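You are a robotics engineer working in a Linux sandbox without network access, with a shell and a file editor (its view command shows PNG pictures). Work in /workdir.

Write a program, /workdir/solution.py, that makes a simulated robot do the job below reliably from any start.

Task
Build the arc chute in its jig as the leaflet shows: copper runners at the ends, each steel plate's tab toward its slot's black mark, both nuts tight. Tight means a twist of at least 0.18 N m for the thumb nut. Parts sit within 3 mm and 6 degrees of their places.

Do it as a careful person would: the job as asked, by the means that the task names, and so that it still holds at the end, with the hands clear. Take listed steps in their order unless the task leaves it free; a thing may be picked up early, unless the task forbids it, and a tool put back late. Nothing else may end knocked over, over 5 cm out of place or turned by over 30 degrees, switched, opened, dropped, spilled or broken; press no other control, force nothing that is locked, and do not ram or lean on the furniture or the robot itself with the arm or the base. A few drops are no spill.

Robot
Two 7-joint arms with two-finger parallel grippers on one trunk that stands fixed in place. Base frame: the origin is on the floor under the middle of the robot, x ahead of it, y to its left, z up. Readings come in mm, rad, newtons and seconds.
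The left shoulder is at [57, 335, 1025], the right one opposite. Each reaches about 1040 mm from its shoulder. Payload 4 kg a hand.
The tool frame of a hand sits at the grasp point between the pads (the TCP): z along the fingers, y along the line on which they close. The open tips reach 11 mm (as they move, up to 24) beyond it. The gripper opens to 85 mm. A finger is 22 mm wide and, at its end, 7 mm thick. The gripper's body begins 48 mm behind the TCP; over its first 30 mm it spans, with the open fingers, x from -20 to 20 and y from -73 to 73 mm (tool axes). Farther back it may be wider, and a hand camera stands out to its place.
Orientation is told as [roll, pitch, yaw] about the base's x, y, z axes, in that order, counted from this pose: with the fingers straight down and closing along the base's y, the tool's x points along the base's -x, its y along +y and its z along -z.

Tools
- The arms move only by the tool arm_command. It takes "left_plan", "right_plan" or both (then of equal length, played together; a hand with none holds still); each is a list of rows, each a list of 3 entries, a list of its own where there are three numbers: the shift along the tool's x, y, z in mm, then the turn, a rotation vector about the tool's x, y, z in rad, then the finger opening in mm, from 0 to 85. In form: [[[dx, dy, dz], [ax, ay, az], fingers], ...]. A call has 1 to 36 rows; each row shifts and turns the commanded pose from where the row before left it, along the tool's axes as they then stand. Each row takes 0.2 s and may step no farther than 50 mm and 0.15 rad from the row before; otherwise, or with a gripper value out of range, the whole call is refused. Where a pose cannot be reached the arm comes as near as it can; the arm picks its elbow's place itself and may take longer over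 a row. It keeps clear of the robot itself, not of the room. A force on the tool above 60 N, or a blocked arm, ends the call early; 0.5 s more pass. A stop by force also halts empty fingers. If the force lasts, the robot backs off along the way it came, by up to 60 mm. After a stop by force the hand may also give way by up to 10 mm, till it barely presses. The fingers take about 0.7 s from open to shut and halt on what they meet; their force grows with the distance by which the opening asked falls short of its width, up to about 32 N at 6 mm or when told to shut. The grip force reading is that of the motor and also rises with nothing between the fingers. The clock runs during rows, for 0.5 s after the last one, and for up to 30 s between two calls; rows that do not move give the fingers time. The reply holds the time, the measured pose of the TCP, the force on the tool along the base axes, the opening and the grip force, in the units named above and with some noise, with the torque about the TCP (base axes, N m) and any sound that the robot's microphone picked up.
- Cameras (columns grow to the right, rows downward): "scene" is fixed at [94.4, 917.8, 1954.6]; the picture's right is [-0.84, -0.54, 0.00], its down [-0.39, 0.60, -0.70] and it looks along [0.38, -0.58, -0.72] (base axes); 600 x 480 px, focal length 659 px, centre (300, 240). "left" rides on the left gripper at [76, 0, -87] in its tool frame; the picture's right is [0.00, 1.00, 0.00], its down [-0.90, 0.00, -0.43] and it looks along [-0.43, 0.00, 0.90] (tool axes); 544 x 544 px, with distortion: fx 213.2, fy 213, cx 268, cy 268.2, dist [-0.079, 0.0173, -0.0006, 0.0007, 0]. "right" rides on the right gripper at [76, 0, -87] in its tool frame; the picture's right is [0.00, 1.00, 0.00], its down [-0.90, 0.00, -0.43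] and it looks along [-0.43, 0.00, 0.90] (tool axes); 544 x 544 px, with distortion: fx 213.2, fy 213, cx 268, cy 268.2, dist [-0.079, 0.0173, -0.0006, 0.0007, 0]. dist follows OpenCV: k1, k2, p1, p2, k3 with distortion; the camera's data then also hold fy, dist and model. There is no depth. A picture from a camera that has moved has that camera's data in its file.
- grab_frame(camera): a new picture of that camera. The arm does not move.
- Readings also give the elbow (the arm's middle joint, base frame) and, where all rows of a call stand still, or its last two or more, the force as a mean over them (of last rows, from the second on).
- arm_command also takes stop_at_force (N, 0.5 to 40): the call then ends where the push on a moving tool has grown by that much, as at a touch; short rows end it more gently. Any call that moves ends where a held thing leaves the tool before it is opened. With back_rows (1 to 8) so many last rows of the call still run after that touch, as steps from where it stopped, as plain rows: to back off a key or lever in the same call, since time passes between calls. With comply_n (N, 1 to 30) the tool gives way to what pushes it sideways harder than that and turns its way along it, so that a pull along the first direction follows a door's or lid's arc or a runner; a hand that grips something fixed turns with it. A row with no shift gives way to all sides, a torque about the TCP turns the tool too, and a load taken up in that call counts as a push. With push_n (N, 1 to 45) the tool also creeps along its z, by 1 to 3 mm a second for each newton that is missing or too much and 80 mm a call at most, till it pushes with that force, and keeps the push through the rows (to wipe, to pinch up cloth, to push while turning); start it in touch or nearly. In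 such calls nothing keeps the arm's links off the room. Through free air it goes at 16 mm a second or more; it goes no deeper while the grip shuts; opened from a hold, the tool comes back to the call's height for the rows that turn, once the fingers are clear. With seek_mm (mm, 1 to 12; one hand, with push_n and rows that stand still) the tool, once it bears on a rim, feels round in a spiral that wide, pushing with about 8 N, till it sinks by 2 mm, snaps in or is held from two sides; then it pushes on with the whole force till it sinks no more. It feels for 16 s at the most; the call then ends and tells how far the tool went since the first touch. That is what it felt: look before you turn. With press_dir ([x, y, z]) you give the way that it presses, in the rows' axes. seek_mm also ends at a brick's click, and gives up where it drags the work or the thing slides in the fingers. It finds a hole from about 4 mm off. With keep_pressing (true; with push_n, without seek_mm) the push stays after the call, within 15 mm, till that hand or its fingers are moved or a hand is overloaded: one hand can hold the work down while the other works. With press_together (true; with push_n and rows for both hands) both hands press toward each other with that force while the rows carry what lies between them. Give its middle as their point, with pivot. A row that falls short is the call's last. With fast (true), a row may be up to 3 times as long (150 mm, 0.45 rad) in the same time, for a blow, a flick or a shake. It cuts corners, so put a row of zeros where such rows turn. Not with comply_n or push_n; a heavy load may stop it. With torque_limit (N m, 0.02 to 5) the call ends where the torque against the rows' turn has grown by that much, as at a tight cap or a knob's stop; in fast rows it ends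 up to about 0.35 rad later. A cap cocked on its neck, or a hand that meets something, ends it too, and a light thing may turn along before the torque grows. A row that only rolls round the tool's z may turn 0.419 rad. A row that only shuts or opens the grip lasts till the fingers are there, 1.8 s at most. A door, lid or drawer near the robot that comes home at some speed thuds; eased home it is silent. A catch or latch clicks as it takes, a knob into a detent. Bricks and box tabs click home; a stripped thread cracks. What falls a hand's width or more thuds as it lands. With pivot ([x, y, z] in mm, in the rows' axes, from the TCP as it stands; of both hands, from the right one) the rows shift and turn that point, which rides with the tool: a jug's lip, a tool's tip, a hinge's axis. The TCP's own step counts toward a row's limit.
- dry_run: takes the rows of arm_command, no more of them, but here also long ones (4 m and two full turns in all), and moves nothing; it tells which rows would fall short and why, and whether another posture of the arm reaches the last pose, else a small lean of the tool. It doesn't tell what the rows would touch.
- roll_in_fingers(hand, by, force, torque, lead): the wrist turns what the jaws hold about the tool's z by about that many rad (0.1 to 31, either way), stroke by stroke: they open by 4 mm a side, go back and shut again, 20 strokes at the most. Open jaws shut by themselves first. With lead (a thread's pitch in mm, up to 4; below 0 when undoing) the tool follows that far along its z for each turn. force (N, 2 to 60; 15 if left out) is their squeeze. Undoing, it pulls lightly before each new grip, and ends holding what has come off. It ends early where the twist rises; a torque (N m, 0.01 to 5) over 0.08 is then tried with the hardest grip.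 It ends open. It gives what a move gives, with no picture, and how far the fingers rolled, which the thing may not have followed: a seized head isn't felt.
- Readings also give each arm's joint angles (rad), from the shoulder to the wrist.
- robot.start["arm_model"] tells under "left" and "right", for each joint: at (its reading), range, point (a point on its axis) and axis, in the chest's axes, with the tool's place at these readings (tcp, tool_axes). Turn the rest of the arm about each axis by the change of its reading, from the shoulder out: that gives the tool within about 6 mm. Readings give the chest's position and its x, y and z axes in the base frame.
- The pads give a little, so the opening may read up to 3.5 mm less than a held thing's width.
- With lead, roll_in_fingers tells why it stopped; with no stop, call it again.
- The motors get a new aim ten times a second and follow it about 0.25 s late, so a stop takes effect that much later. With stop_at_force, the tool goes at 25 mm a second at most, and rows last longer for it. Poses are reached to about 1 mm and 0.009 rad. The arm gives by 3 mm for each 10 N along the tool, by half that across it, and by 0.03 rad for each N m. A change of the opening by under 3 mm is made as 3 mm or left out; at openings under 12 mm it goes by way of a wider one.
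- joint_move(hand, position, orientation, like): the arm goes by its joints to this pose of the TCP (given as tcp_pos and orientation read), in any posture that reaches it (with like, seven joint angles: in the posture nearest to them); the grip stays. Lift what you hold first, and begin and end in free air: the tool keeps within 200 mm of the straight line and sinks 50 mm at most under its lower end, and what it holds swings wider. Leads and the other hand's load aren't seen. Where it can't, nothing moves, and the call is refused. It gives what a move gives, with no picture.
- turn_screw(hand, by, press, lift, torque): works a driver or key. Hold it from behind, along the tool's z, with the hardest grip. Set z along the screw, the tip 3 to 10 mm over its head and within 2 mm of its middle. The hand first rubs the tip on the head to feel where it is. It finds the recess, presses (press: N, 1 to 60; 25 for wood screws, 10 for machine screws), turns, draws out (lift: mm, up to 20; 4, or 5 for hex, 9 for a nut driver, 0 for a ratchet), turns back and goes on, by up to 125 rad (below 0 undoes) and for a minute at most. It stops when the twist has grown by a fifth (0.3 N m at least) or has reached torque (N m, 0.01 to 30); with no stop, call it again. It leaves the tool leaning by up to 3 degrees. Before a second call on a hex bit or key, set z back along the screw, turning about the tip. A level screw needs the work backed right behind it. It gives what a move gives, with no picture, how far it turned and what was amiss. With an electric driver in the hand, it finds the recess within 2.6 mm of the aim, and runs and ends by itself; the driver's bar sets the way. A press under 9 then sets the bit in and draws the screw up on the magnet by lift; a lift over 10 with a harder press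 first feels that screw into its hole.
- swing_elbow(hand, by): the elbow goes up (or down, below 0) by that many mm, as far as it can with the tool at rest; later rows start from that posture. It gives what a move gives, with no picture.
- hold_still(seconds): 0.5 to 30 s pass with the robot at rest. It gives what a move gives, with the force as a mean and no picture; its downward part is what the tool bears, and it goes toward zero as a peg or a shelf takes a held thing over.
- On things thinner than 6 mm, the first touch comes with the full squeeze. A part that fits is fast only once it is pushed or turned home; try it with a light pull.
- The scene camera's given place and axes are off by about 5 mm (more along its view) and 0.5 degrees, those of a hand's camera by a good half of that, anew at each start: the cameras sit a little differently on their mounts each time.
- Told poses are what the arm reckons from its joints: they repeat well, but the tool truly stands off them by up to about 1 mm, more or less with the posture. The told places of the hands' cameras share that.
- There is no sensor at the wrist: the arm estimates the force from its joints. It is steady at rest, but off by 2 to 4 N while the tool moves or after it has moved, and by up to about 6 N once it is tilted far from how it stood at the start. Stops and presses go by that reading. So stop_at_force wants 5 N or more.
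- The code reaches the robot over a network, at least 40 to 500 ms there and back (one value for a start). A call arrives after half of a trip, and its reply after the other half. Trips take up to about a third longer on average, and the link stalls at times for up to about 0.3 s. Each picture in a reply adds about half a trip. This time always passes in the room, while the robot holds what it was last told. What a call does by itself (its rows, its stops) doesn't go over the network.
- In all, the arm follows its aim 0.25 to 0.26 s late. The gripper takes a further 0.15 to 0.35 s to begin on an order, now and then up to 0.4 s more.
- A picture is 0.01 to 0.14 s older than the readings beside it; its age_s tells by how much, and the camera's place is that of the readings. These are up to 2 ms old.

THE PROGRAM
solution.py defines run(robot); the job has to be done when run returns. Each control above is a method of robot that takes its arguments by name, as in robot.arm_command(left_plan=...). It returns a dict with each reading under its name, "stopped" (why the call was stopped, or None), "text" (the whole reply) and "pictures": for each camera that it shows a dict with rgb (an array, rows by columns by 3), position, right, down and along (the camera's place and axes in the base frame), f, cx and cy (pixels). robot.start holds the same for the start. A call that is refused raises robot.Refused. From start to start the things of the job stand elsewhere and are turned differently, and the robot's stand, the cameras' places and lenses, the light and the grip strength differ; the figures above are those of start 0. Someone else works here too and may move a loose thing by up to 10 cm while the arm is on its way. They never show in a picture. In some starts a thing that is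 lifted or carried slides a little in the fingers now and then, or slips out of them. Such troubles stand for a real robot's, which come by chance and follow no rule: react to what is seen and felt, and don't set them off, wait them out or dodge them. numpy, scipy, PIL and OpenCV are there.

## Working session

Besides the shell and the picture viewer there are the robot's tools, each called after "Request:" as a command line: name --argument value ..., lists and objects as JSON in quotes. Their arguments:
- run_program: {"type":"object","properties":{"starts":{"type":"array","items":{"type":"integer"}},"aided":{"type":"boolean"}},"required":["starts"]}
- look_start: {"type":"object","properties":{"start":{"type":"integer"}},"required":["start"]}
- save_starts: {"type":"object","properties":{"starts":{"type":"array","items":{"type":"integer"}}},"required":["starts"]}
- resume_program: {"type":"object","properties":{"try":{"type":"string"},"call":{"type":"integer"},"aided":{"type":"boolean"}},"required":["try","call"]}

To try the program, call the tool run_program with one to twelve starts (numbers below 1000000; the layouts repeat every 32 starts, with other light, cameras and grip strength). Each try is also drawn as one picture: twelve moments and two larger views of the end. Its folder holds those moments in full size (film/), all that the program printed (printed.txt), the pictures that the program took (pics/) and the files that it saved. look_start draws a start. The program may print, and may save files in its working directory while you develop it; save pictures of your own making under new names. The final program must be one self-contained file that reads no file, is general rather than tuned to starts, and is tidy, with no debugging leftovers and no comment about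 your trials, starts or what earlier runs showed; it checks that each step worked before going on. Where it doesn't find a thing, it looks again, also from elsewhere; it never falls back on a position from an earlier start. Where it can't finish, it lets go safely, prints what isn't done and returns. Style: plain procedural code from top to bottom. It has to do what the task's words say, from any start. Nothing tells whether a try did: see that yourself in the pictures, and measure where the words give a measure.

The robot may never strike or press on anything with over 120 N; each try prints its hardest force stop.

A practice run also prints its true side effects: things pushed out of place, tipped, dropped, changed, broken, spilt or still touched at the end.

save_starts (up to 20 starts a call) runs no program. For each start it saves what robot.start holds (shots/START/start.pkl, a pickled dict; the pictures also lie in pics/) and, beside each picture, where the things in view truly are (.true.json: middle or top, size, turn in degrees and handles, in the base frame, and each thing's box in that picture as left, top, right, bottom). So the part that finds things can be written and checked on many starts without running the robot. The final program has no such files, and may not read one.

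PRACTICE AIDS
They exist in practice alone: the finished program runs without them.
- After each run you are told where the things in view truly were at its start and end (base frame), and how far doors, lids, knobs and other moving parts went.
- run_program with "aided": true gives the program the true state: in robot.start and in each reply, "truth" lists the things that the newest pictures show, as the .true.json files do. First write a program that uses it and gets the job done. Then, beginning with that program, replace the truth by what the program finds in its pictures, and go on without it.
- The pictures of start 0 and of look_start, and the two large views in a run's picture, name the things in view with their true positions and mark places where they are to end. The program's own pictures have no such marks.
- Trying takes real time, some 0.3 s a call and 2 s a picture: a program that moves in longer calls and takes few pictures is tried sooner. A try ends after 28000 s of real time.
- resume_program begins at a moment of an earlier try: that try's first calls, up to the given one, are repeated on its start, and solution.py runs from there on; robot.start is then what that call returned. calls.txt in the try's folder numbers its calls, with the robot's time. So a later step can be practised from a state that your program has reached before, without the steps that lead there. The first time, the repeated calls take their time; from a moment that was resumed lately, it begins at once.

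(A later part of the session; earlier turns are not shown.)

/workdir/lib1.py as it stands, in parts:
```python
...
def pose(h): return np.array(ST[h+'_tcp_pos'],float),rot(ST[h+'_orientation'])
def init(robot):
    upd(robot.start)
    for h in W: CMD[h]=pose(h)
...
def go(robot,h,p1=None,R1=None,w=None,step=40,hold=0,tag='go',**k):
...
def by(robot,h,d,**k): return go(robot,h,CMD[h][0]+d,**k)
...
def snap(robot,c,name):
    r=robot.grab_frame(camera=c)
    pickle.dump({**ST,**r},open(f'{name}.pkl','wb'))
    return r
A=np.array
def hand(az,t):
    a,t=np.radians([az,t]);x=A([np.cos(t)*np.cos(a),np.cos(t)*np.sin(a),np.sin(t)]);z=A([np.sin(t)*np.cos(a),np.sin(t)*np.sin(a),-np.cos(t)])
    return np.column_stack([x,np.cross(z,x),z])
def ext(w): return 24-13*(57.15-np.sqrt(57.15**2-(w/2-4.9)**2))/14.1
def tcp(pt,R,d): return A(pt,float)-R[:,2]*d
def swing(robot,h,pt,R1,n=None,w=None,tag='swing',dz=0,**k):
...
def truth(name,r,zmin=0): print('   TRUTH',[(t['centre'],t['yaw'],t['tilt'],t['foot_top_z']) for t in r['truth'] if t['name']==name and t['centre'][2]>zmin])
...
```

```bash
cd /workdir; ls; cat lib1.py; echo ------; cat kin.py; echo -----; cat cam.py; echo ----; cat pk.py; echo ----; cat ortho.py
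```

```text
cam.py
g.py
kin.py
lib0.py
lib1.py
ortho.py
pics
pk.py
runs
sheet.py
shots
solution.py
start0
v
import numpy as np, pickle, json
from scipy.spatial.transform import Rotation as Rot
np.set_printoptions(precision=2,suppress=True,linewidth=170)
R0=np.diag([-1.,1,-1])
def rot(o): return Rot.from_euler('xyz',o).as_matrix()@R0
def rv(v): return Rot.from_rotvec(v).as_matrix()
def lg(R): return Rot.from_matrix(R).as_rotvec()
def tool(yaw,tilt,az=0):
    ax=np.array([np.sin(np.radians(az)),-np.cos(np.radians(az)),0])
    return rv(ax*np.radians(tilt))@rv([0,0,np.radians(yaw)])@R0
def eul(R): return Rot.from_matrix(R@R0).as_euler('xyz').tolist()
ST={};CMD={};W={'left':85,'right':85}
def upd(r):
    for k,v in r.items():
        if k!='pictures': ST[k]=v
    return r
def pose(h): return np.array(ST[h+'_tcp_pos'],float),rot(ST[h+'_orientation'])
def init(robot):
    upd(robot.start)
    for h in W: CMD[h]=pose(h)
def rows(p,R,p1,R1,w,step=40,ang=0.14):
    v=lg(R.T@R1)
    n=int(max(1,np.ceil(np.linalg.norm(p1-p)/step),np.ceil(np.linalg.norm(v)/ang)))
    return [[((R@rv(v*i/n)).T@(p1-p)/n).tolist(),(v/n).tolist(),w] for i in range(n)]
def show(h,tag,r):
    p,R=pose(h);pc,Rc=CMD[h]
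    print(f"{tag:10s} t={r['clock']:.1f} p={p} err={p-pc} rot={lg(R@Rc.T)*1000} F={r[h+'_ft_force']} T={r[h+'_wrist_torque']} w={r[h+'_width']} g={r[h+'_finger_force']} {r['stopped'] or ''}",[k for k in r if k not in KNOWN and 'allow' not in k])
KNOWN={a+b for a in('left_','right_') for b in('tcp_pos','orientation','ft_force','wrist_torque','width','finger_force','joint angles','elbow')}|{'stopped','text','clock','chest position','chest axes','truth','pictures'}
def go(robot,h,p1=None,R1=None,w=None,step=40,hold=0,tag='go',**k):
    p,R=CMD[h]
    p1=p if p1 is None else np.array(p1,float);R1=R if R1 is None else R1
    if w is not None: W[h]=w
    pl=rows(p,R,p1,R1,W[h],step)+[[[0,0,0],[0,0,0],W[h]]]*hold
    while pl:
        r=upd(robot.arm_command(**{h+'_plan':pl[:36]},**k)); pl=pl[36:]
        if r['stopped']: break
    CMD[h]=(p1,R1)
    show(h,tag,r)
    if r['stopped']: CMD[h]=pose(h)
    return r
def by(robot,h,d,**k): return go(robot,h,CMD[h][0]+d,**k)
def jm(robot,h,p,R,like):
    r=upd(robot.joint_move(hand=h,position=list(p),orientation=eul(R),like=like));CMD[h]=(np.array(p,float),R);show(h,'jm',r)
def snap(robot,c,name):
    r=robot.grab_frame(camera=c)
    pickle.dump({**ST,**r},open(f'{name}.pkl','wb'))
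    return r
A=np.array
def hand(az,t):
    a,t=np.radians([az,t]);x=A([np.cos(t)*np.cos(a),np.cos(t)*np.sin(a),np.sin(t)]);z=A([np.sin(t)*np.cos(a),np.sin(t)*np.sin(a),-np.cos(t)])
    return np.column_stack([x,np.cross(z,x),z])
def ext(w): return 24-13*(57.15-np.sqrt(57.15**2-(w/2-4.9)**2))/14.1
def tcp(pt,R,d): return A(pt,float)-R[:,2]*d
def swing(robot,h,pt,R1,n=None,w=None,tag='swing',dz=0,**k):
    p,R=CMD[h];v=lg(R1@R.T);n=n or int(np.ceil(np.linalg.norm(v)/.12));pl=[]
    if w is not None: W[h]=w
    pp,RR=p,R
    for i in range(1,n+1):
        Q=rv(v*i/n);q=pt+Q@(p-pt)+[0,0,dz*i/n]
        pl.append([(RR.T@(q-pp)).tolist(),lg(RR.T@Q@R).tolist(),W[h]]);pp,RR=q,Q@R
    r=upd(robot.arm_command(**{h+'_plan':pl},**k));CMD[h]=(pp,RR);show(h,tag,r)
    if r['stopped']: CMD[h]=pose(h)
    return r
def truth(name,r,zmin=0): print('   TRUTH',[(t['centre'],t['yaw'],t['tilt'],t['foot_top_z']) for t in r['truth'] if t['name']==name and t['centre'][2]>zmin])
KNOWN|={'left_mean force','right_mean force'}
------
import numpy as np, pickle
from scipy.spatial.transform import Rotation as Rot
R0=np.diag([-1.,1,-1])
def rv(v): return Rot.from_rotvec(v).as_matrix()
def tool(yaw,tilt,az=0):
    # yaw of the hand, then lean the fingers forward (toward azimuth az) by tilt; degrees
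    ax=np.array([np.sin(np.radians(az)),-np.cos(np.radians(az)),0])
    return rv(ax*np.radians(tilt))@rv([0,0,np.radians(yaw)])@R0
def eul(R): return Rot.from_matrix(R@R0).as_euler('xyz')
def fk(m,q,chest=np.array([0,0,1024.8])):
    R=np.eye(3);t=np.zeros(3);P=[];A=[]
    for i in range(7):
        a=np.array(m['axis'][i]);a=a/np.linalg.norm(a);p=np.array(m['point'][i])
        P.append(R@p+t+chest);A.append(R@a)
        Ri=rv(a*(q[i]-m['at'][i]))
        t=t+R@(p-Ri@p);R=R@Ri
    return R@np.array(m['tcp'])+t+chest,R@np.array(m['tool_axes']).T,np.array(P),np.array(A)
def ik(m,p,R,q0,it=100):
    q=np.array(q0,float);lo,hi=np.array(m['range']).T
    for _ in range(it):
        pp,RR,P,A=fk(m,q)
        e=np.r_[(p-pp)/300,Rot.from_matrix(R@RR.T).as_rotvec()]
        if np.linalg.norm(e)<1e-4: return q,True
        J=np.vstack([np.cross(A,pp-P).T/300,A.T])
        dq=J.T@np.linalg.solve(J@J.T+1e-4*np.eye(6),e)
        dq*=min(1,0.3/np.abs(dq).max())
        q=np.clip(q+dq,lo,hi)
    return q,False
M=pickle.load(open('/workdir/shots/0/start.pkl','rb'))['arm_model']
if __name__=='__main__':
    np.set_printoptions(precision=2,suppress=True,linewidth=150)
    print(fk(M['left'],[0.293, 0.644, 0.463, 0.976, -0.271, 1.574, -3.058])[:2])
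    print(fk(M['right'],[0.298, 0.651, 0.464, 0.962, -0.271, 1.583, -3.065])[:2])
    for h,s in(('left',1),('right',-1)):
      for p,y,t in [((750,280,840),180,20),((750,0,870),180,20),((750,0,870),180,30),((750,0,870),0,20),((750,-60,870),180,30),((764,280,840),180,0),((750,280,840),0,20),((620,280,840),90,0)]:
        for j3 in(-.6,0,.6):
          for j7 in ((0,) if y else (-2.9,2.9)):
            q,ok=ik(M[h],np.array(p)*[1,s,1],tool(y,t),[0.2,0.9,j3,0.9,0,1.2,j7])
            print(h,p,y,t,ok,q,fk(M[h],q)[2][3])
-----
import pickle, numpy as np, cv2, json
from PIL import Image
def load(png):
    p=json.load(open(png[:-4]+'.json'))
    for k in('position','right','down','along'): p[k]=np.array(p[k],float)
    p['rgb']=np.array(Image.open(png).convert('RGB'))
    return p
def KD(p): return np.array([[p['f'],0,p['cx']],[0,p.get('fy',p['f']),p['cy']],[0,0,1.]]),np.array(p.get('dist',np.zeros(5)),float)
def ray(p,u,v):
    K,D=KD(p)
    x,y=cv2.undistortPointsIter(np.array([[[u,v]]],float),K,D,None,None,(3,50,1e-9)).ravel()
    d=p['along']+p['right']*x+p['down']*y
    return p['position'],d/np.linalg.norm(d)
def proj(p,P):
    P=np.asarray(P,float);d=P-p['position']
    z=d@p['along'];x=d@p['right']/z;y=d@p['down']/z
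    k1,k2,p1,p2,k3=p.get('dist',np.zeros(5));r=x*x+y*y
    g=1+k1*r+k2*r*r+k3*r**3
    return np.stack([p['cx']+p['f']*(x*g+2*p1*x*y+p2*(r+2*x*x)),p['cy']+p.get('fy',p['f'])*(y*g+p1*(r+2*y*y)+2*p2*x*y)],-1)
def onz(p,u,v,z):
    o,d=ray(p,u,v); return o+d*(z-o[2])/d[2]
def tri(rs):
    A=np.zeros((3,3));b=np.zeros(3)
    for o,d in rs:
        M=np.eye(3)-np.outer(d,d);A+=M;b+=M@o
    return np.linalg.solve(A,b)
----
import sys,pickle
from PIL import Image
def pic(f):
    d=pickle.load(open(f,'rb'));return list(d['pictures'].values())[0]
if __name__=='__main__':
    a=sys.argv;crop=None if a[4]=='-' else tuple(map(int,a[4].split(',')));sc=float(a[3]);cols=int(a[2])
    ims=[]
    for f in a[5:]:
        im=Image.fromarray(pic(f)['rgb'])
        if crop: im=im.crop(crop)
        if sc<0: im=im.rotate(180)
        ims.append(im.resize((int(im.width*abs(sc)),int(im.height*abs(sc))),Image.LANCZOS))
    w=max(i.width for i in ims);h=max(i.height for i in ims)
    W=Image.new('RGB',(w*cols,h*((len(ims)+cols-1)//cols)))
    for k,i in enumerate(ims): W.paste(i,((k%cols)*w,(k//cols)*h))
    W.save(a[1])
----
from cam import *
from pk import pic
from PIL import ImageDraw
def ortho(p,z,xr,yr,s=6,grid=10):
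    xs=np.arange(xr[1],xr[0],-1/s);ys=np.arange(yr[1],yr[0],-1/s)
    X,Y=np.meshgrid(xs,ys,indexing='ij')
    uv=proj(p,np.stack([X,Y,np.full_like(X,z)],-1)).astype(np.float32)
    im=Image.fromarray(cv2.remap(p['rgb'],uv[...,0],uv[...,1],cv2.INTER_CUBIC))
    d=ImageDraw.Draw(im)
    for x in range(int(np.ceil(xr[0]/grid))*grid,int(xr[1]),grid):
        for y in range(int(np.ceil(yr[0]/grid))*grid,int(yr[1]),grid):
            d.point([((yr[1]-y)*s+a,(xr[1]-x)*s+b) for a,b in((0,0),(1,0),(-1,0),(0,1),(0,-1))],fill=(255,0,255))
        d.text((0,(xr[1]-x)*s),str(x),fill=(255,255,0))
    for y in range(int(np.ceil(yr[0]/grid))*grid,int(yr[1]),grid): d.text(((yr[1]-y)*s,0),str(y),fill=(255,255,0))
    return im
def vs(ims,out):
    W=Image.new('RGB',(max(i.width for i in ims),sum(i.height for i in ims)));y=0
    for i in ims: W.paste(i,(0,y));y+=i.height
    W.save(out)
def plane(p,o,e1,e2,r1,r2,s=8,grid=10):
    a=np.arange(r1[0],r1[1],1/s);b=np.arange(r2[1],r2[0],-1/s)
    B,A=np.meshgrid(b,a,indexing='ij')
    uv=proj(p,np.array(o)+A[...,None]*np.array(e1)+B[...,None]*np.array(e2)).astype(np.float32)
    im=Image.fromarray(cv2.remap(p['rgb'],uv[...,0],uv[...,1],cv2.INTER_CUBIC))
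    d=ImageDraw.Draw(im)
    for x in range(int(np.ceil(r1[0]/grid))*grid,int(r1[1]),grid):
        for y in range(int(np.ceil(r2[0]/grid))*grid,int(r2[1]),grid):
            d.point([((x-r1[0])*s+a,(r2[1]-y)*s+b) for a,b in((0,0),(1,0),(-1,0),(0,1),(0,-1))],fill=(255,0,255))
            d.text((0,(r2[1]-y)*s),str(y),fill=(255,255,0))
        d.text(((x-r1[0])*s,0),str(x),fill=(255,255,0))
    return im
def hs(ims,out):
    W=Image.new('RGB',(sum(i.width for i in ims),max(i.height for i in ims)));y=0
    for i in ims: W.paste(i,(y,0));y+=i.width
    W.save(out)
```

```bash
cd /workdir; ls runs runs/007_start0; cat runs/007_start0/calls.txt | tail -30; cat runs/007_start0/printed.txt | cut -c1-260; sed -n '/def run/,$p' solution.py
```

```text
runs:
003_start0
004_start0
005_start0
006_start0
007_start0

runs/007_start0:
calls.txt
f0.pkl
f1.pkl
f2.pkl
f3.pkl
f4.pkl
f5.pkl
film
film.png
fs.pkl
g0.pkl
g1.pkl
g2.pkl
g3.pkl
g4.pkl
g5.pkl
gs.pkl
h0.pkl
h1.pkl
h2.pkl
h3.pkl
h4.pkl
h5.pkl
hs.pkl
pics
printed.txt
solution.py
102 152.3 s grab_frame
103 153.7 s arm_command
104 153.8 s grab_frame
105 153.9 s grab_frame
106 156.5 s arm_command
107 156.6 s grab_frame
108 158.4 s arm_command
109 159.9 s arm_command
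110 161.3 s arm_command
111 161.3 s grab_frame
112 164.4 s arm_command
113 166.6 s arm_command
114 166.6 s grab_frame
115 168.8 s arm_command
116 170.7 s arm_command
117 170.7 s grab_frame
118 171.9 s arm_command
119 173.2 s arm_command
120 174.8 s arm_command
121 174.9 s grab_frame
122 176.3 s arm_command
123 176.3 s grab_frame
124 176.4 s grab_frame
125 179.0 s arm_command
126 179.1 s grab_frame
127 180.5 s arm_command
128 182.0 s arm_command
129 183.4 s arm_command
130 183.4 s grab_frame
131 186.5 s arm_command
go         t=114.4 p=[ 649.5 -329.6  950.5] err=[-0.5  0.4  0.5] rot=[ 8.64 -3.43 -1.58] F=[0.3, -0.6, -1.0] T=[0.38, 0.07, -0.14] w=85.3 g=0.1  []
go         t=117.0 p=[600.8 291.2 884. ] err=[-0.34  0.71  0.61] rot=[-3.27 -0.93 -4.05] F=[1.1, 1.4, -0.4] T=[-0.42, 0.3, -0.26] w=80.3 g=0.0  []
go         t=119.3 p=[600.6 290.4 783.8] err=[-0.54 -0.09  0.41] rot=[-1.82  1.28 -1.05] F=[0.6, 0.0, 1.2] T=[0.0, 0.1, -0.28] w=80.3 g=0.2  []
grip       t=121.2 p=[600.9 290.9 784. ] err=[-0.24  0.41  0.61] rot=[-1.82  1.28 -1.05] F=[1.7, -0.4, 1.2] T=[0.0, 0.06, -0.34] w=55.9 g=31.7  []
go         t=122.5 p=[601.3 291.2 813.9] err=[0.16 0.71 0.51] rot=[-0.86  1.55 -1.05] F=[0.8, -0.7, -2.8] T=[0.18, 0.04, -0.32] w=55.9 g=31.1  []
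go         t=123.6 p=[601.1 291.3 929.7] err=[-0.04  0.81  1.31] rot=[4.9  3.22 1.96] F=[1.0, -0.2, -3.8] T=[0.01, 0.18, -0.39] w=55.9 g=31.7  []
go         t=125.9 p=[685.8   6.6 925.5] err=[ 0.8  -0.15 -0.89] rot=[-1.41  4.32  2.7 ] F=[0.8, -0.3, -2.7] T=[0.08, 0.12, -0.36] w=55.9 g=31.0  []
[-0.056, 1.164, -1.122, 0.831, 0.545, 1.232, 0.976]
go         t=127.3 p=[725.7   7.1 915.7] err=[ 0.7   0.35 -0.69] rot=[-1.41  4.32  2.7 ] F=[0.2, 0.5, -3.1] T=[-0.07, 0.17, -0.48] w=55.9 g=31.7  []
   TRUTH [([725.0, 1.0, 892.0], 90.0, 0, [872.0, 911.0])]
   TRUTH []
   TRUTH []
enter      t=130.1 p=[725.9   6.8 902. ] err=[ 0.9   0.05 -0.39] rot=[-2.42  6.05  3.7 ] F=[0.0, 0.6, -2.1] T=[-0.02, 0.13, -0.15] w=55.9 g=31.6  []
down       t=134.0 p=[726.2   7.6 839. ] err=[ 1.2   0.85 -0.39] rot=[-2.42  6.05  3.7 ] F=[1.0, 0.0, -2.1] T=[0.01, 0.24, -0.4] w=55.9 g=31.5  []
go         t=135.5 p=[726.1   7.7 838.9] err=[ 1.1   0.95 -0.49] rot=[-2.42  6.05  3.7 ] F=[0.6, 0.0, -1.1] T=[0.04, 0.15, -0.42] w=72.3 g=0.0  []
go         t=136.9 p=[725.9   8.  909.4] err=[0.9  1.25 0.01] rot=[-0.41  4.33  2.7 ] F=[0.2, -0.1, -1.2] T=[0.09, -0.04, -0.24] w=72.3 g=0.0  []
   TRUTH [([726.0, 1.0, 812.0], 90.0, 0, [793.0, 832.0])]
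   TRUTH []
   TRUTH []
go         t=140.0 p=[649.6 330.9 950.5] err=[-0.4  0.9  0.5] rot=[-1.73  1.6  -0.59] F=[-0.6, 0.1, -1.0] T=[0.07, 0.02, -0.13] w=72.3 g=0.1  []
go         t=142.4 p=[ 836.6 -457.9  863.1] err=[-0.72  0.49 -0.96] rot=[ 6.55  2.32 -2.11] F=[1.2, -0.8, -2.0] T=[0.38, 0.07, -0.11] w=80.3 g=0.0  []
go         t=144.7 p=[ 836.6 -457.8  763.4] err=[-0.72  0.59 -0.66] rot=[ 3.33  1.68 -4.62] F=[2.7, -2.0, 0.7] T=[0.31, 0.33, 0.15] w=80.3 g=0.1  []
grip       t=146.5 p=[ 836.7 -458.3  763.9] err=[-0.62  0.09 -0.16] rot=[ 3.33  1.68 -4.62] F=[0.7, -2.5, 0.0] T=[0.4, 0.11, 0.06] w=52.0 g=32.0  []
go         t=147.9 p=[ 837.  -457.5  793.1] err=[-0.32  0.89 -0.96] rot=[ 2.01  1.69 -6.12] F=[1.2, 1.1, -1.1] T=[-0.07, 0.14, -0.12] w=52.0 g=31.7  []
go         t=149.1 p=[ 836.5 -457.9  907.9] err=[-0.82  0.49 -1.16] rot=[ 3.16  2.99 -6.12] F=[0.2, -0.3, -2.8] T=[0.13, -0.02, -0.1] w=52.0 g=31.5  []
go         t=152.3 p=[685.9  -6.7 908.7] err=[0.9  0.44 1.64] rot=[ 3.4  -2.6  -4.71] F=[1.4, -1.2, -0.5] T=[0.15, 0.2, -0.19] w=52.0 g=31.5  []
[-0.044, 1.131, -0.97, 0.876, 0.4, 1.148, 1.042]
go         t=153.7 p=[725.9  -6.9 898. ] err=[0.9  0.24 0.94] rot=[ 1.4  -1.73 -3.2 ] F=[1.4, -0.6, -2.7] T=[0.3, 0.08, 0.08] w=52.0 g=32.0  []
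   TRUTH [([726.0, 1.0, 812.0], 90.0, 0, [793.0, 832.0])]
   TRUTH [([726.0, 0.0, 878.0], -90.0, 0, [874.0, 882.0])]
   TRUTH []
enter      t=156.5 p=[725.9  -6.7 885.1] err=[0.9  0.44 2.04] rot=[ 1.4  -1.73 -3.2 ] F=[0.8, -1.0, -2.3] T=[0.51, 0.09, -0.21] w=52.0 g=31.6  []
down       t=158.4 p=[725.7  -6.8 860.3] err=[0.7  0.34 1.24] rot=[ 3.4  -1.73 -3.21] F=[1.4, -1.1, -1.6] T=[0.35, 0.23, -0.24] w=52.0 g=31.8  []
go         t=159.9 p=[725.6  -6.7 860.3] err=[0.6  0.44 1.24] rot=[ 3.4  -1.73 -3.21] F=[0.6, -1.0, 0.1] T=[0.33, 0.05, -0.3] w=72.3 g=0.1  []
go         t=161.3 p=[725.   -6.8 930.6] err=[0.   0.34 1.54] rot=[ 1.4  -1.73 -3.2 ] F=[1.5, -0.4, 0.2] T=[0.23, 0.1, -0.02] w=72.3 g=0.2  []
   TRUTH [([726.0, 1.0, 812.0], 90.0, 0, [793.0, 832.0])]
   TRUTH [([726.0, 0.0, 836.0], -90.0, 0, [832.0, 840.0])]
   TRUTH []
go         t=164.4 p=[ 649.2 -330.   950. ] err=[-0.8  0.   0. ] rot=[ 7.77 -3.43 -4.08] F=[0.5, -1.5, -0.6] T=[0.34, 0.02, -0.07] w=72.3 g=0.0  []
go         t=166.6 p=[579.7  63.7 864.5] err=[0.57 0.17 1.11] rot=[1.31 0.92 3.34] F=[1.0, -0.5, -0.5] T=[0.15, 0.25, -0.05] w=80.3 g=0.1  []
go         t=168.8 p=[579.1  64.3 763.8] err=[-0.03  0.77  0.41] rot=[0.31 2.34 6.34] F=[0.4, 0.0, 0.2] T=[0.26, 0.12, -0.09] w=80.3 g=0.1  []
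grip       t=170.7 p=[579.5  64.  764.1] err=[0.37 0.47 0.71] rot=[0.31 2.34 6.34] F=[0.1, 0.5, 0.5] T=[0.12, 0.22, -0.22] w=55.9 g=31.6  []
go         t=171.9 p=[579.4  64.5 794.7] err=[0.27 0.97 1.31] rot=[0.31 2.34 6.34] F=[-0.4, -0.6, -2.2] T=[0.17, 0.11, -0.27] w=55.9 g=31.4  []
go         t=173.2 p=[580.3  64.5 908.9] err=[1.17 0.97 0.51] rot=[0.31 2.34 6.34] F=[-0.1, -0.5, -1.7] T=[0.2, 0.13, -0.23] w=55.9 g=31.8  []
go         t=174.8 p=[685.6   7.4 906.1] err=[ 0.6   0.65 -0.29] rot=[3.58 6.08 3.71] F=[0.4, 0.6, -2.2] T=[-0.01, 0.2, -0.28] w=55.9 g=31.7  []
[-0.073, 1.21, -1.19, 0.859, 0.635, 1.216, 0.941]
go         t=176.3 p=[726.    7.9 896.7] err=[1.   1.15 0.31] rot=[3.58 4.35 6.71] F=[1.0, 0.6, -2.0] T=[-0.23, 0.01, -0.4] w=55.9 g=31.4  []
   TRUTH [([726.0, 1.0, 812.0], 90.0, 0, [793.0, 832.0])]
   TRUTH [([726.0, 0.0, 836.0], -90.0, 0, [832.0, 840.0])]
   TRUTH [([726.0, 0.0, 879.0], -90.0, 0, [872.0, 885.0])]
enter      t=179.0 p=[725.8   7.8 882.6] err=[0.8  1.05 0.21] rot=[3.58 4.35 6.71] F=[1.5, -0.1, -1.1] T=[0.08, 0.17, -0.41] w=55.9 g=31.7  []
down       t=180.5 p=[726.1   7.6 866.6] err=[1.1  0.85 0.21] rot=[3.58 4.35 7.71] F=[1.4, -0.5, -1.3] T=[0.26, 0.31, -0.21] w=55.9 g=31.8  []
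go         t=182.0 p=[726.1   7.7 866.6] err=[1.1  0.95 0.21] rot=[3.58 4.35 6.71] F=[1.4, 0.0, -0.2] T=[0.09, 0.33, -0.22] w=72.3 g=0.0  []
go         t=183.4 p=[726.3   7.9 936.4] err=[1.3  1.15 0.01] rot=[5.58 4.37 7.72] F=[0.7, 0.3, -1.7] T=[0.02, 0.11, -0.31] w=72.3 g=0.1  []
   TRUTH [([726.0, 1.0, 812.0], 90.0, 0, [793.0, 832.0])]
   TRUTH [([726.0, 0.0, 836.0], -90.0, 0, [832.0, 840.0])]
   TRUTH [([726.0, 1.0, 846.0], -90.0, 0, [840.0, 852.0])]
go         t=186.5 p=[649.7 330.1 951.7] err=[-0.3  0.1  1.7] rot=[-6.07  1.57  7.1 ] F=[0.0, -0.9, -0.2] T=[0.27, 0.14, -0.12] w=72.3 g=0.1  []
def run(robot):
    init(robot)
    go(robot,'right',[650,-330,950],hand(0,30))
    def stack(h,c,az,t,H,depth,seat,azj,n,wd):
        T=hand(az,t);tt=np.radians(t)
        e=ext(wd);low=e*np.cos(tt)+11*np.sin(tt)
        off=A([0,0,H-depth+low])-(e-6)*np.sin(tt)*A([np.cos(np.radians(az)),np.sin(np.radians(az)),0])
        c=A([*c,740.])
        go(robot,h,c+off+[0,0,100],T,w=80);snap(robot,h,n+'0')
        go(robot,h,c+off,step=15,hold=1);go(robot,h,w=0,tag='grip');snap(robot,h,n+'1')
        by(robot,h,[0,0,30],step=10);by(robot,h,[0,0,115])
        off=rv([0,0,np.radians(azj-az)])@off
        j=A([725,0,873.])
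        go(robot,h,j+off+[-40,0,10],hand(azj,t));snap(robot,h,n+'2');print(ST[h+'_joint angles'])
        go(robot,h,j+off,hold=2);r=snap(robot,h,n+'3');snap(robot,'scene',n+'s')
        for nm in('chute hood','flame filter','vent grille'): truth(nm,r,790)
        by(robot,h,[0,0,-14],step=1.5,stop_at_force=8,tag='enter');snap(robot,h,n+'4')
        go(robot,h,A([725,0,seat+2])+off,step=4,stop_at_force=12,tag='down')
        go(robot,h,w=72,hold=2);by(robot,h,[0,0,70],step=20);r=snap(robot,h,n+'5')
        for nm in('chute hood','flame filter','vent grille'): truth(nm,r,790)
        go(robot,h,[650,330*(1 if h=='left' else -1),950],hand(0,30))
    stack('left',(603,284),-74,30,39,18,794,-90,'h',56)
    stack('right',(842,-453),49,30,8,7,833,90,'f',52)
    stack('left',(583,58),-55,30,12,11,841,-90,'g',56)
```

```bash
cd /workdir; python3 pk.py v/a.png 3 1 - runs/007_start0/h{0,1,3}.pkl runs/007_start0/f{0,1,3}.pkl runs/007_start0/g{0,1,3}.pkl; cat shots/0/pics/000_scene.true.json 2>/dev/null | head -c 3000; ls shots/0 shots/0/pics
```

```text
{"time_s": 0.0, "things": [{"name": "arc runner", "centre": [750.0, 345.0, 784.0], "size": [2.0, 44.0, 78.0], "yaw": -90.0, "tilt": 2, "foot_top_z": [745.0, 823.0], "box": [172, 328, 191, 353]}, {"name": "splitter plate", "centre": [750.0, 323.0, 784.0], "size": [2.0, 44.0, 78.0], "yaw": -90.0, "tilt": 2, "foot_top_z": [745.0, 823.0], "box": [179, 319, 198, 348]}, {"name": "splitter plate", "centre": [750.0, 301.0, 784.0], "size": [2.0, 44.0, 78.0], "yaw": -90.0, "tilt": 2, "foot_top_z": [745.0, 823.0], "box": [185, 312, 204, 341]}, {"name": "splitter plate", "centre": [750.0, 281.0, 784.0], "size": [2.0, 44.0, 78.0], "yaw": -90.0, "tilt": 2, "foot_top_z": [745.0, 823.0], "box": [190, 307, 210, 333]}, {"name": "splitter plate", "centre":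 [750.0, 259.0, 784.0], "size": [2.0, 44.0, 78.0], "yaw": -90.0, "tilt": 2, "foot_top_z": [745.0, 823.0], "box": [197, 300, 216, 326]}, {"name": "splitter plate", "centre": [750.0, 237.0, 784.0], "size": [2.0, 44.0, 78.0], "yaw": -90.0, "tilt": 2, "foot_top_z": [745.0, 823.0], "box": [203, 294, 222, 320]}, {"name": "splitter plate", "centre": [750.0, 215.0, 784.0], "size": [2.0, 44.0, 78.0], "yaw": -90.0, "tilt": 2, "foot_top_z": [745.0, 823.0], "box": [209, 287, 228, 315]}, {"name": "splitter plate", "centre": [750.0, -213.0, 784.0], "size": [2.0, 44.0, 78.0], "yaw": -90.0, "tilt": 2, "foot_top_z": [745.0, 823.0], "box": [309, 182, 324, 205]}, {"name": "splitter plate", "centre": [750.0, -235.0, 784.0], "size": [2.0, 44.0, 78.0], "yaw": -90.0, "tilt": 2, "foot_top_z": [745.0, 823.0], "box": [313, 178, 328, 200]}, {"name": "splitter plate", "centre": [750.0, -257.0, 784.0], "size": [2.0, 44.0, 78.0], "yaw": -90.0, "tilt": 2, "foot_top_z": [745.0, 823.0], "box": [318, 173, 332, 196]}, {"name": "splitter plate", "centre": [750.0, -281.0, 784.0], "size": [2.0, 44.0, 78.0], "yaw": -90.0, "tilt": 2, "foot_top_z": [745.0, 823.0], "box": [322, 168, 337, 192]}, {"name": "splitter plate", "centre": [750.0, -301.0, 784.0], "size": [2.0, 44.0, 78.0], "yaw": -90.0, "tilt": 2, "foot_top_z": [745.0, 823.0], "box": [326, 164, 340, 187]}, {"name": "splitter plate", "centre": [750.0, -325.0, 784.0], "size": [2.0, 44.0, 78.0], "yaw": -90.0, "tilt": 2, "foot_top_z": [745.0, 823.0], "box": [331, 159, 345, 183]}, {"name": "arc runner", "centre": [750.0, -345.0, 784.0], "size": [2.0, 44.0, 78.0], "yaw": -90.0, "tilt": 2, "foot_top_z": [745.0, 823.0], "box": [336, 157, 348, 178]}, {"name": "chute hood", "centre": [603.0, 284.0, 759.0], "size": [192.0, 56.0, 39.0], "yaw": 106.0, "tilt": 0, "foot_top_z":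 [740.0, 779.0], "box": [225, 316, 267, 405]}, {"name": "flame filter", "centre": [842.0, -453.0, 744.0], "size": [192.0, 52.0, 8.0], "yaw": -131.0, "tilt": 0, "foot_top_z": [740.0, 748.0], "box": [298, 137, 365, 161]}]}shots/0:
pics
start.pkl

shots/0/pics:
000_left.json
000_left.png
000_left.true.json
000_right.json
000_right.png
000_right.true.json
000_scene.json
000_scene.png
000_scene.true.json
```

View /workdir/v/a.png

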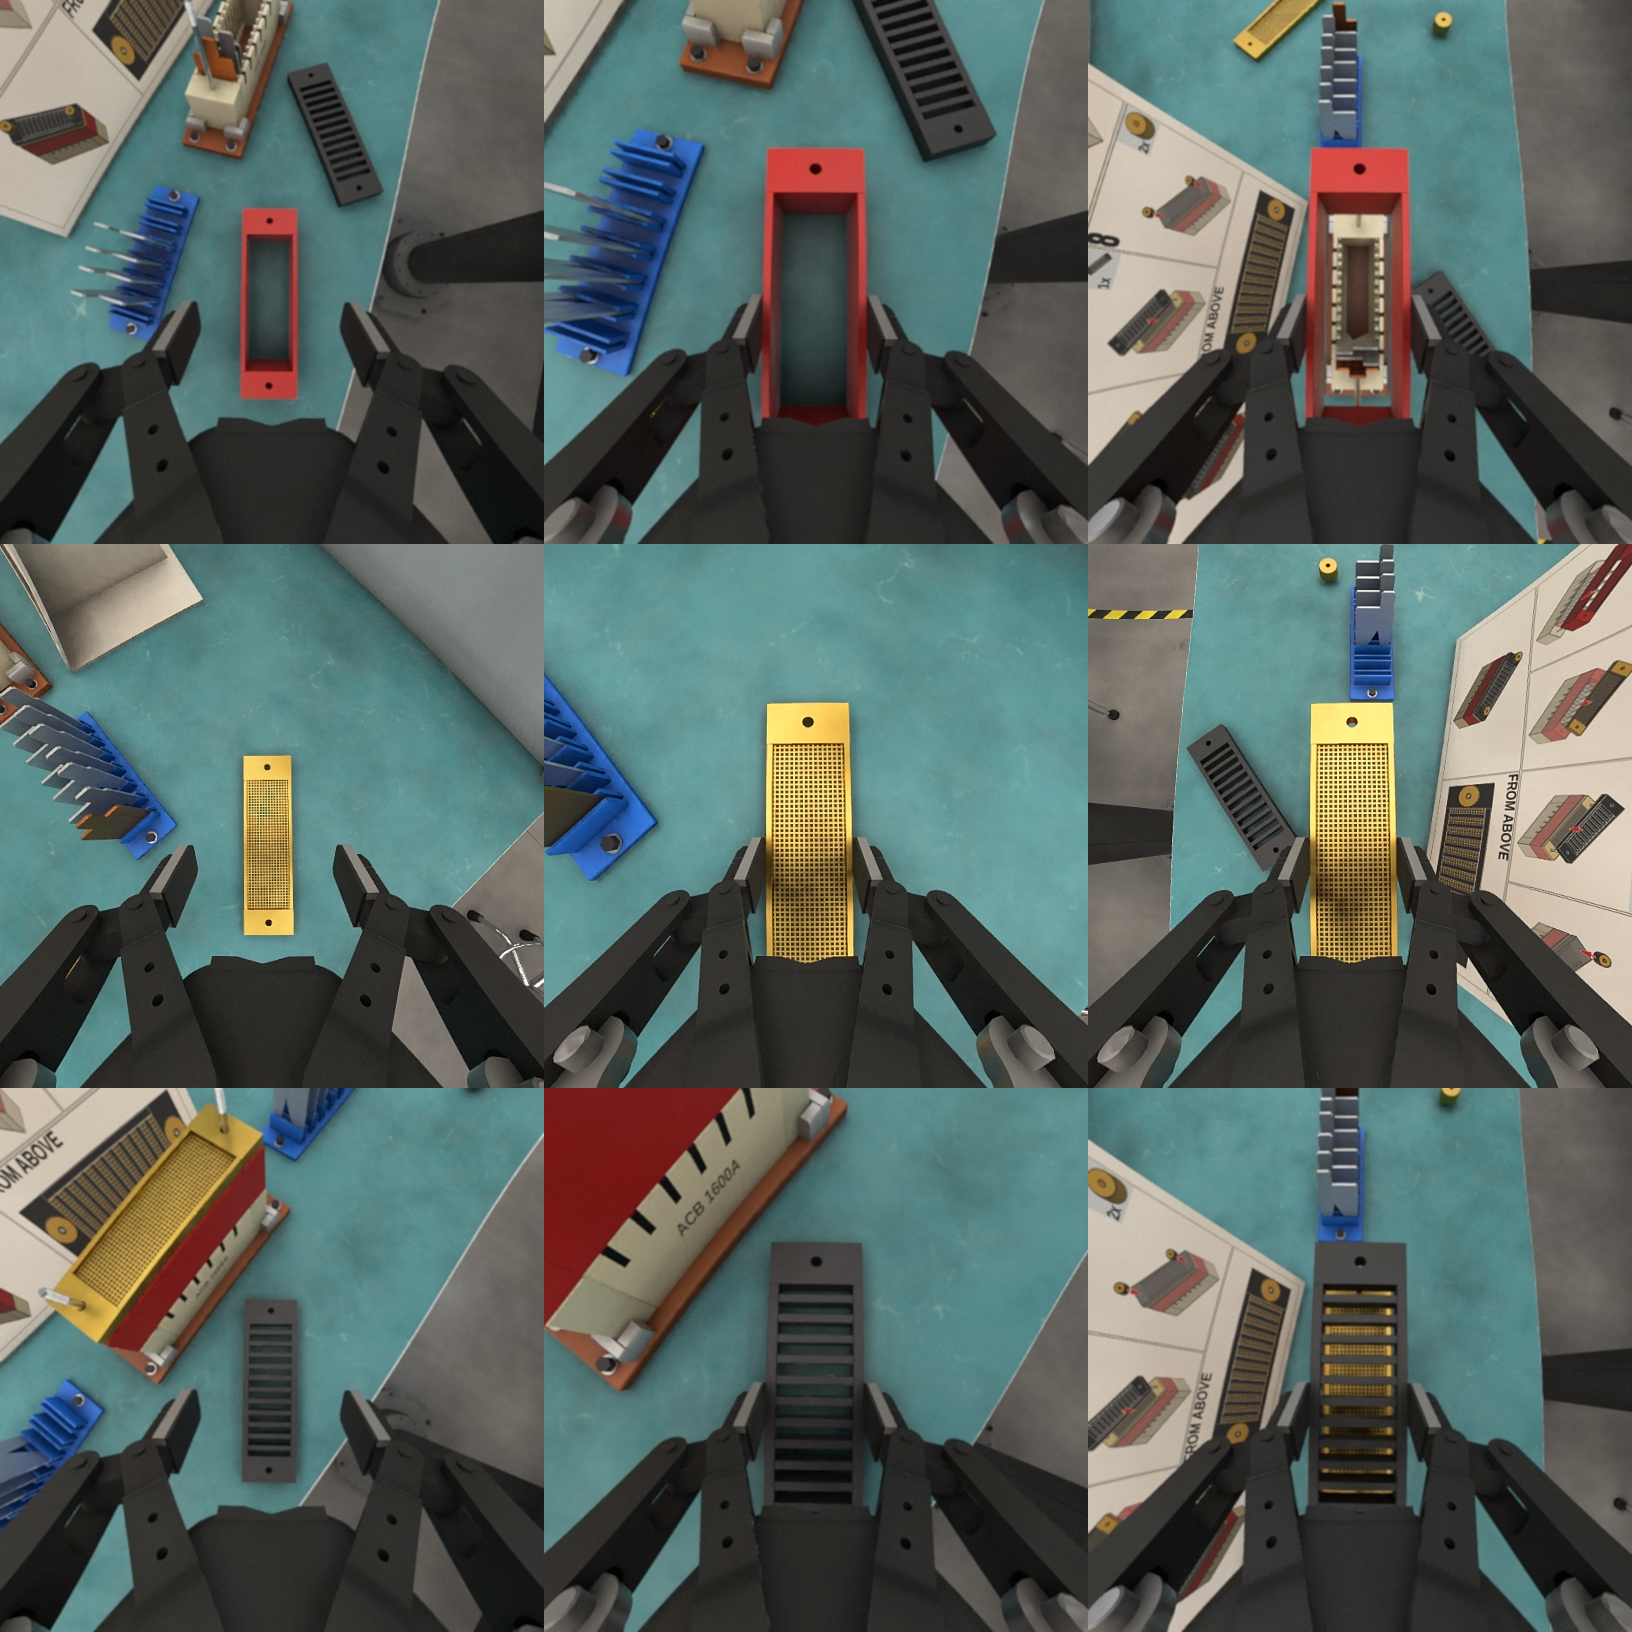

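```bash
cd /workdir; cat lib1.py > solution.py; cat >> solution.py <<'EOF'
def run(robot):
    init(robot)
    h='left';t=20
    def at(c,az,zb):  # nut axis c, nut bottom zb
        return tcp([c[0],c[1],zb+11.5],hand(az,t),ext(27)-6)
    c=(689,392)
    go(robot,h,at(c,0,840),hand(0,t),w=50);snap(robot,h,'n0')
    go(robot,h,at(c,0,740),step=15,hold=1);snap(robot,h,'n1');go(robot,h,w=0,tag='grip');snap(robot,h,'n2')
    by(robot,h,[0,0,30],step=10);by(robot,h,[0,0,125])
    s=(725,83)
    go(robot,h,at(s,40,890),hand(40,t))
    go(robot,h,at(s,40,873),hold=2);r=snap(robot,h,'n3');truth('thumb nut',r,790)
    go(robot,'right',[700,-100,915],hand(90,57));r=snap(robot,'right','w3');truth('thumb nut',r,790)
    r=by(robot,h,[0,0,-20],step=1,stop_at_force=6,tag='touch');print(r['text'])
    r=snap(robot,'right','w4');truth('thumb nut',r,790)
    z=pose(h)[0][2]-at(s,40,0)[2];print('nut bottom',z)
    go(robot,h,at(s,40,z-.7))
    for k in range(4):
        r=swing(robot,h,A([*s,870.]),hand(-80,t),dz=-.3,torque_limit=.4);
        if k==0: print(r['text'])
        r=snap(robot,'right',f'w5{k}');print([x for x in r['truth'] if x['name']=='thumb nut'])
        go(robot,h,w=36,hold=1)
        swing(robot,h,A([*s,870.]),hand(40,t))
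        go(robot,h,w=0,tag='grip')
    snap(robot,h,'n6')
EOF
```

```text
(no output)
```

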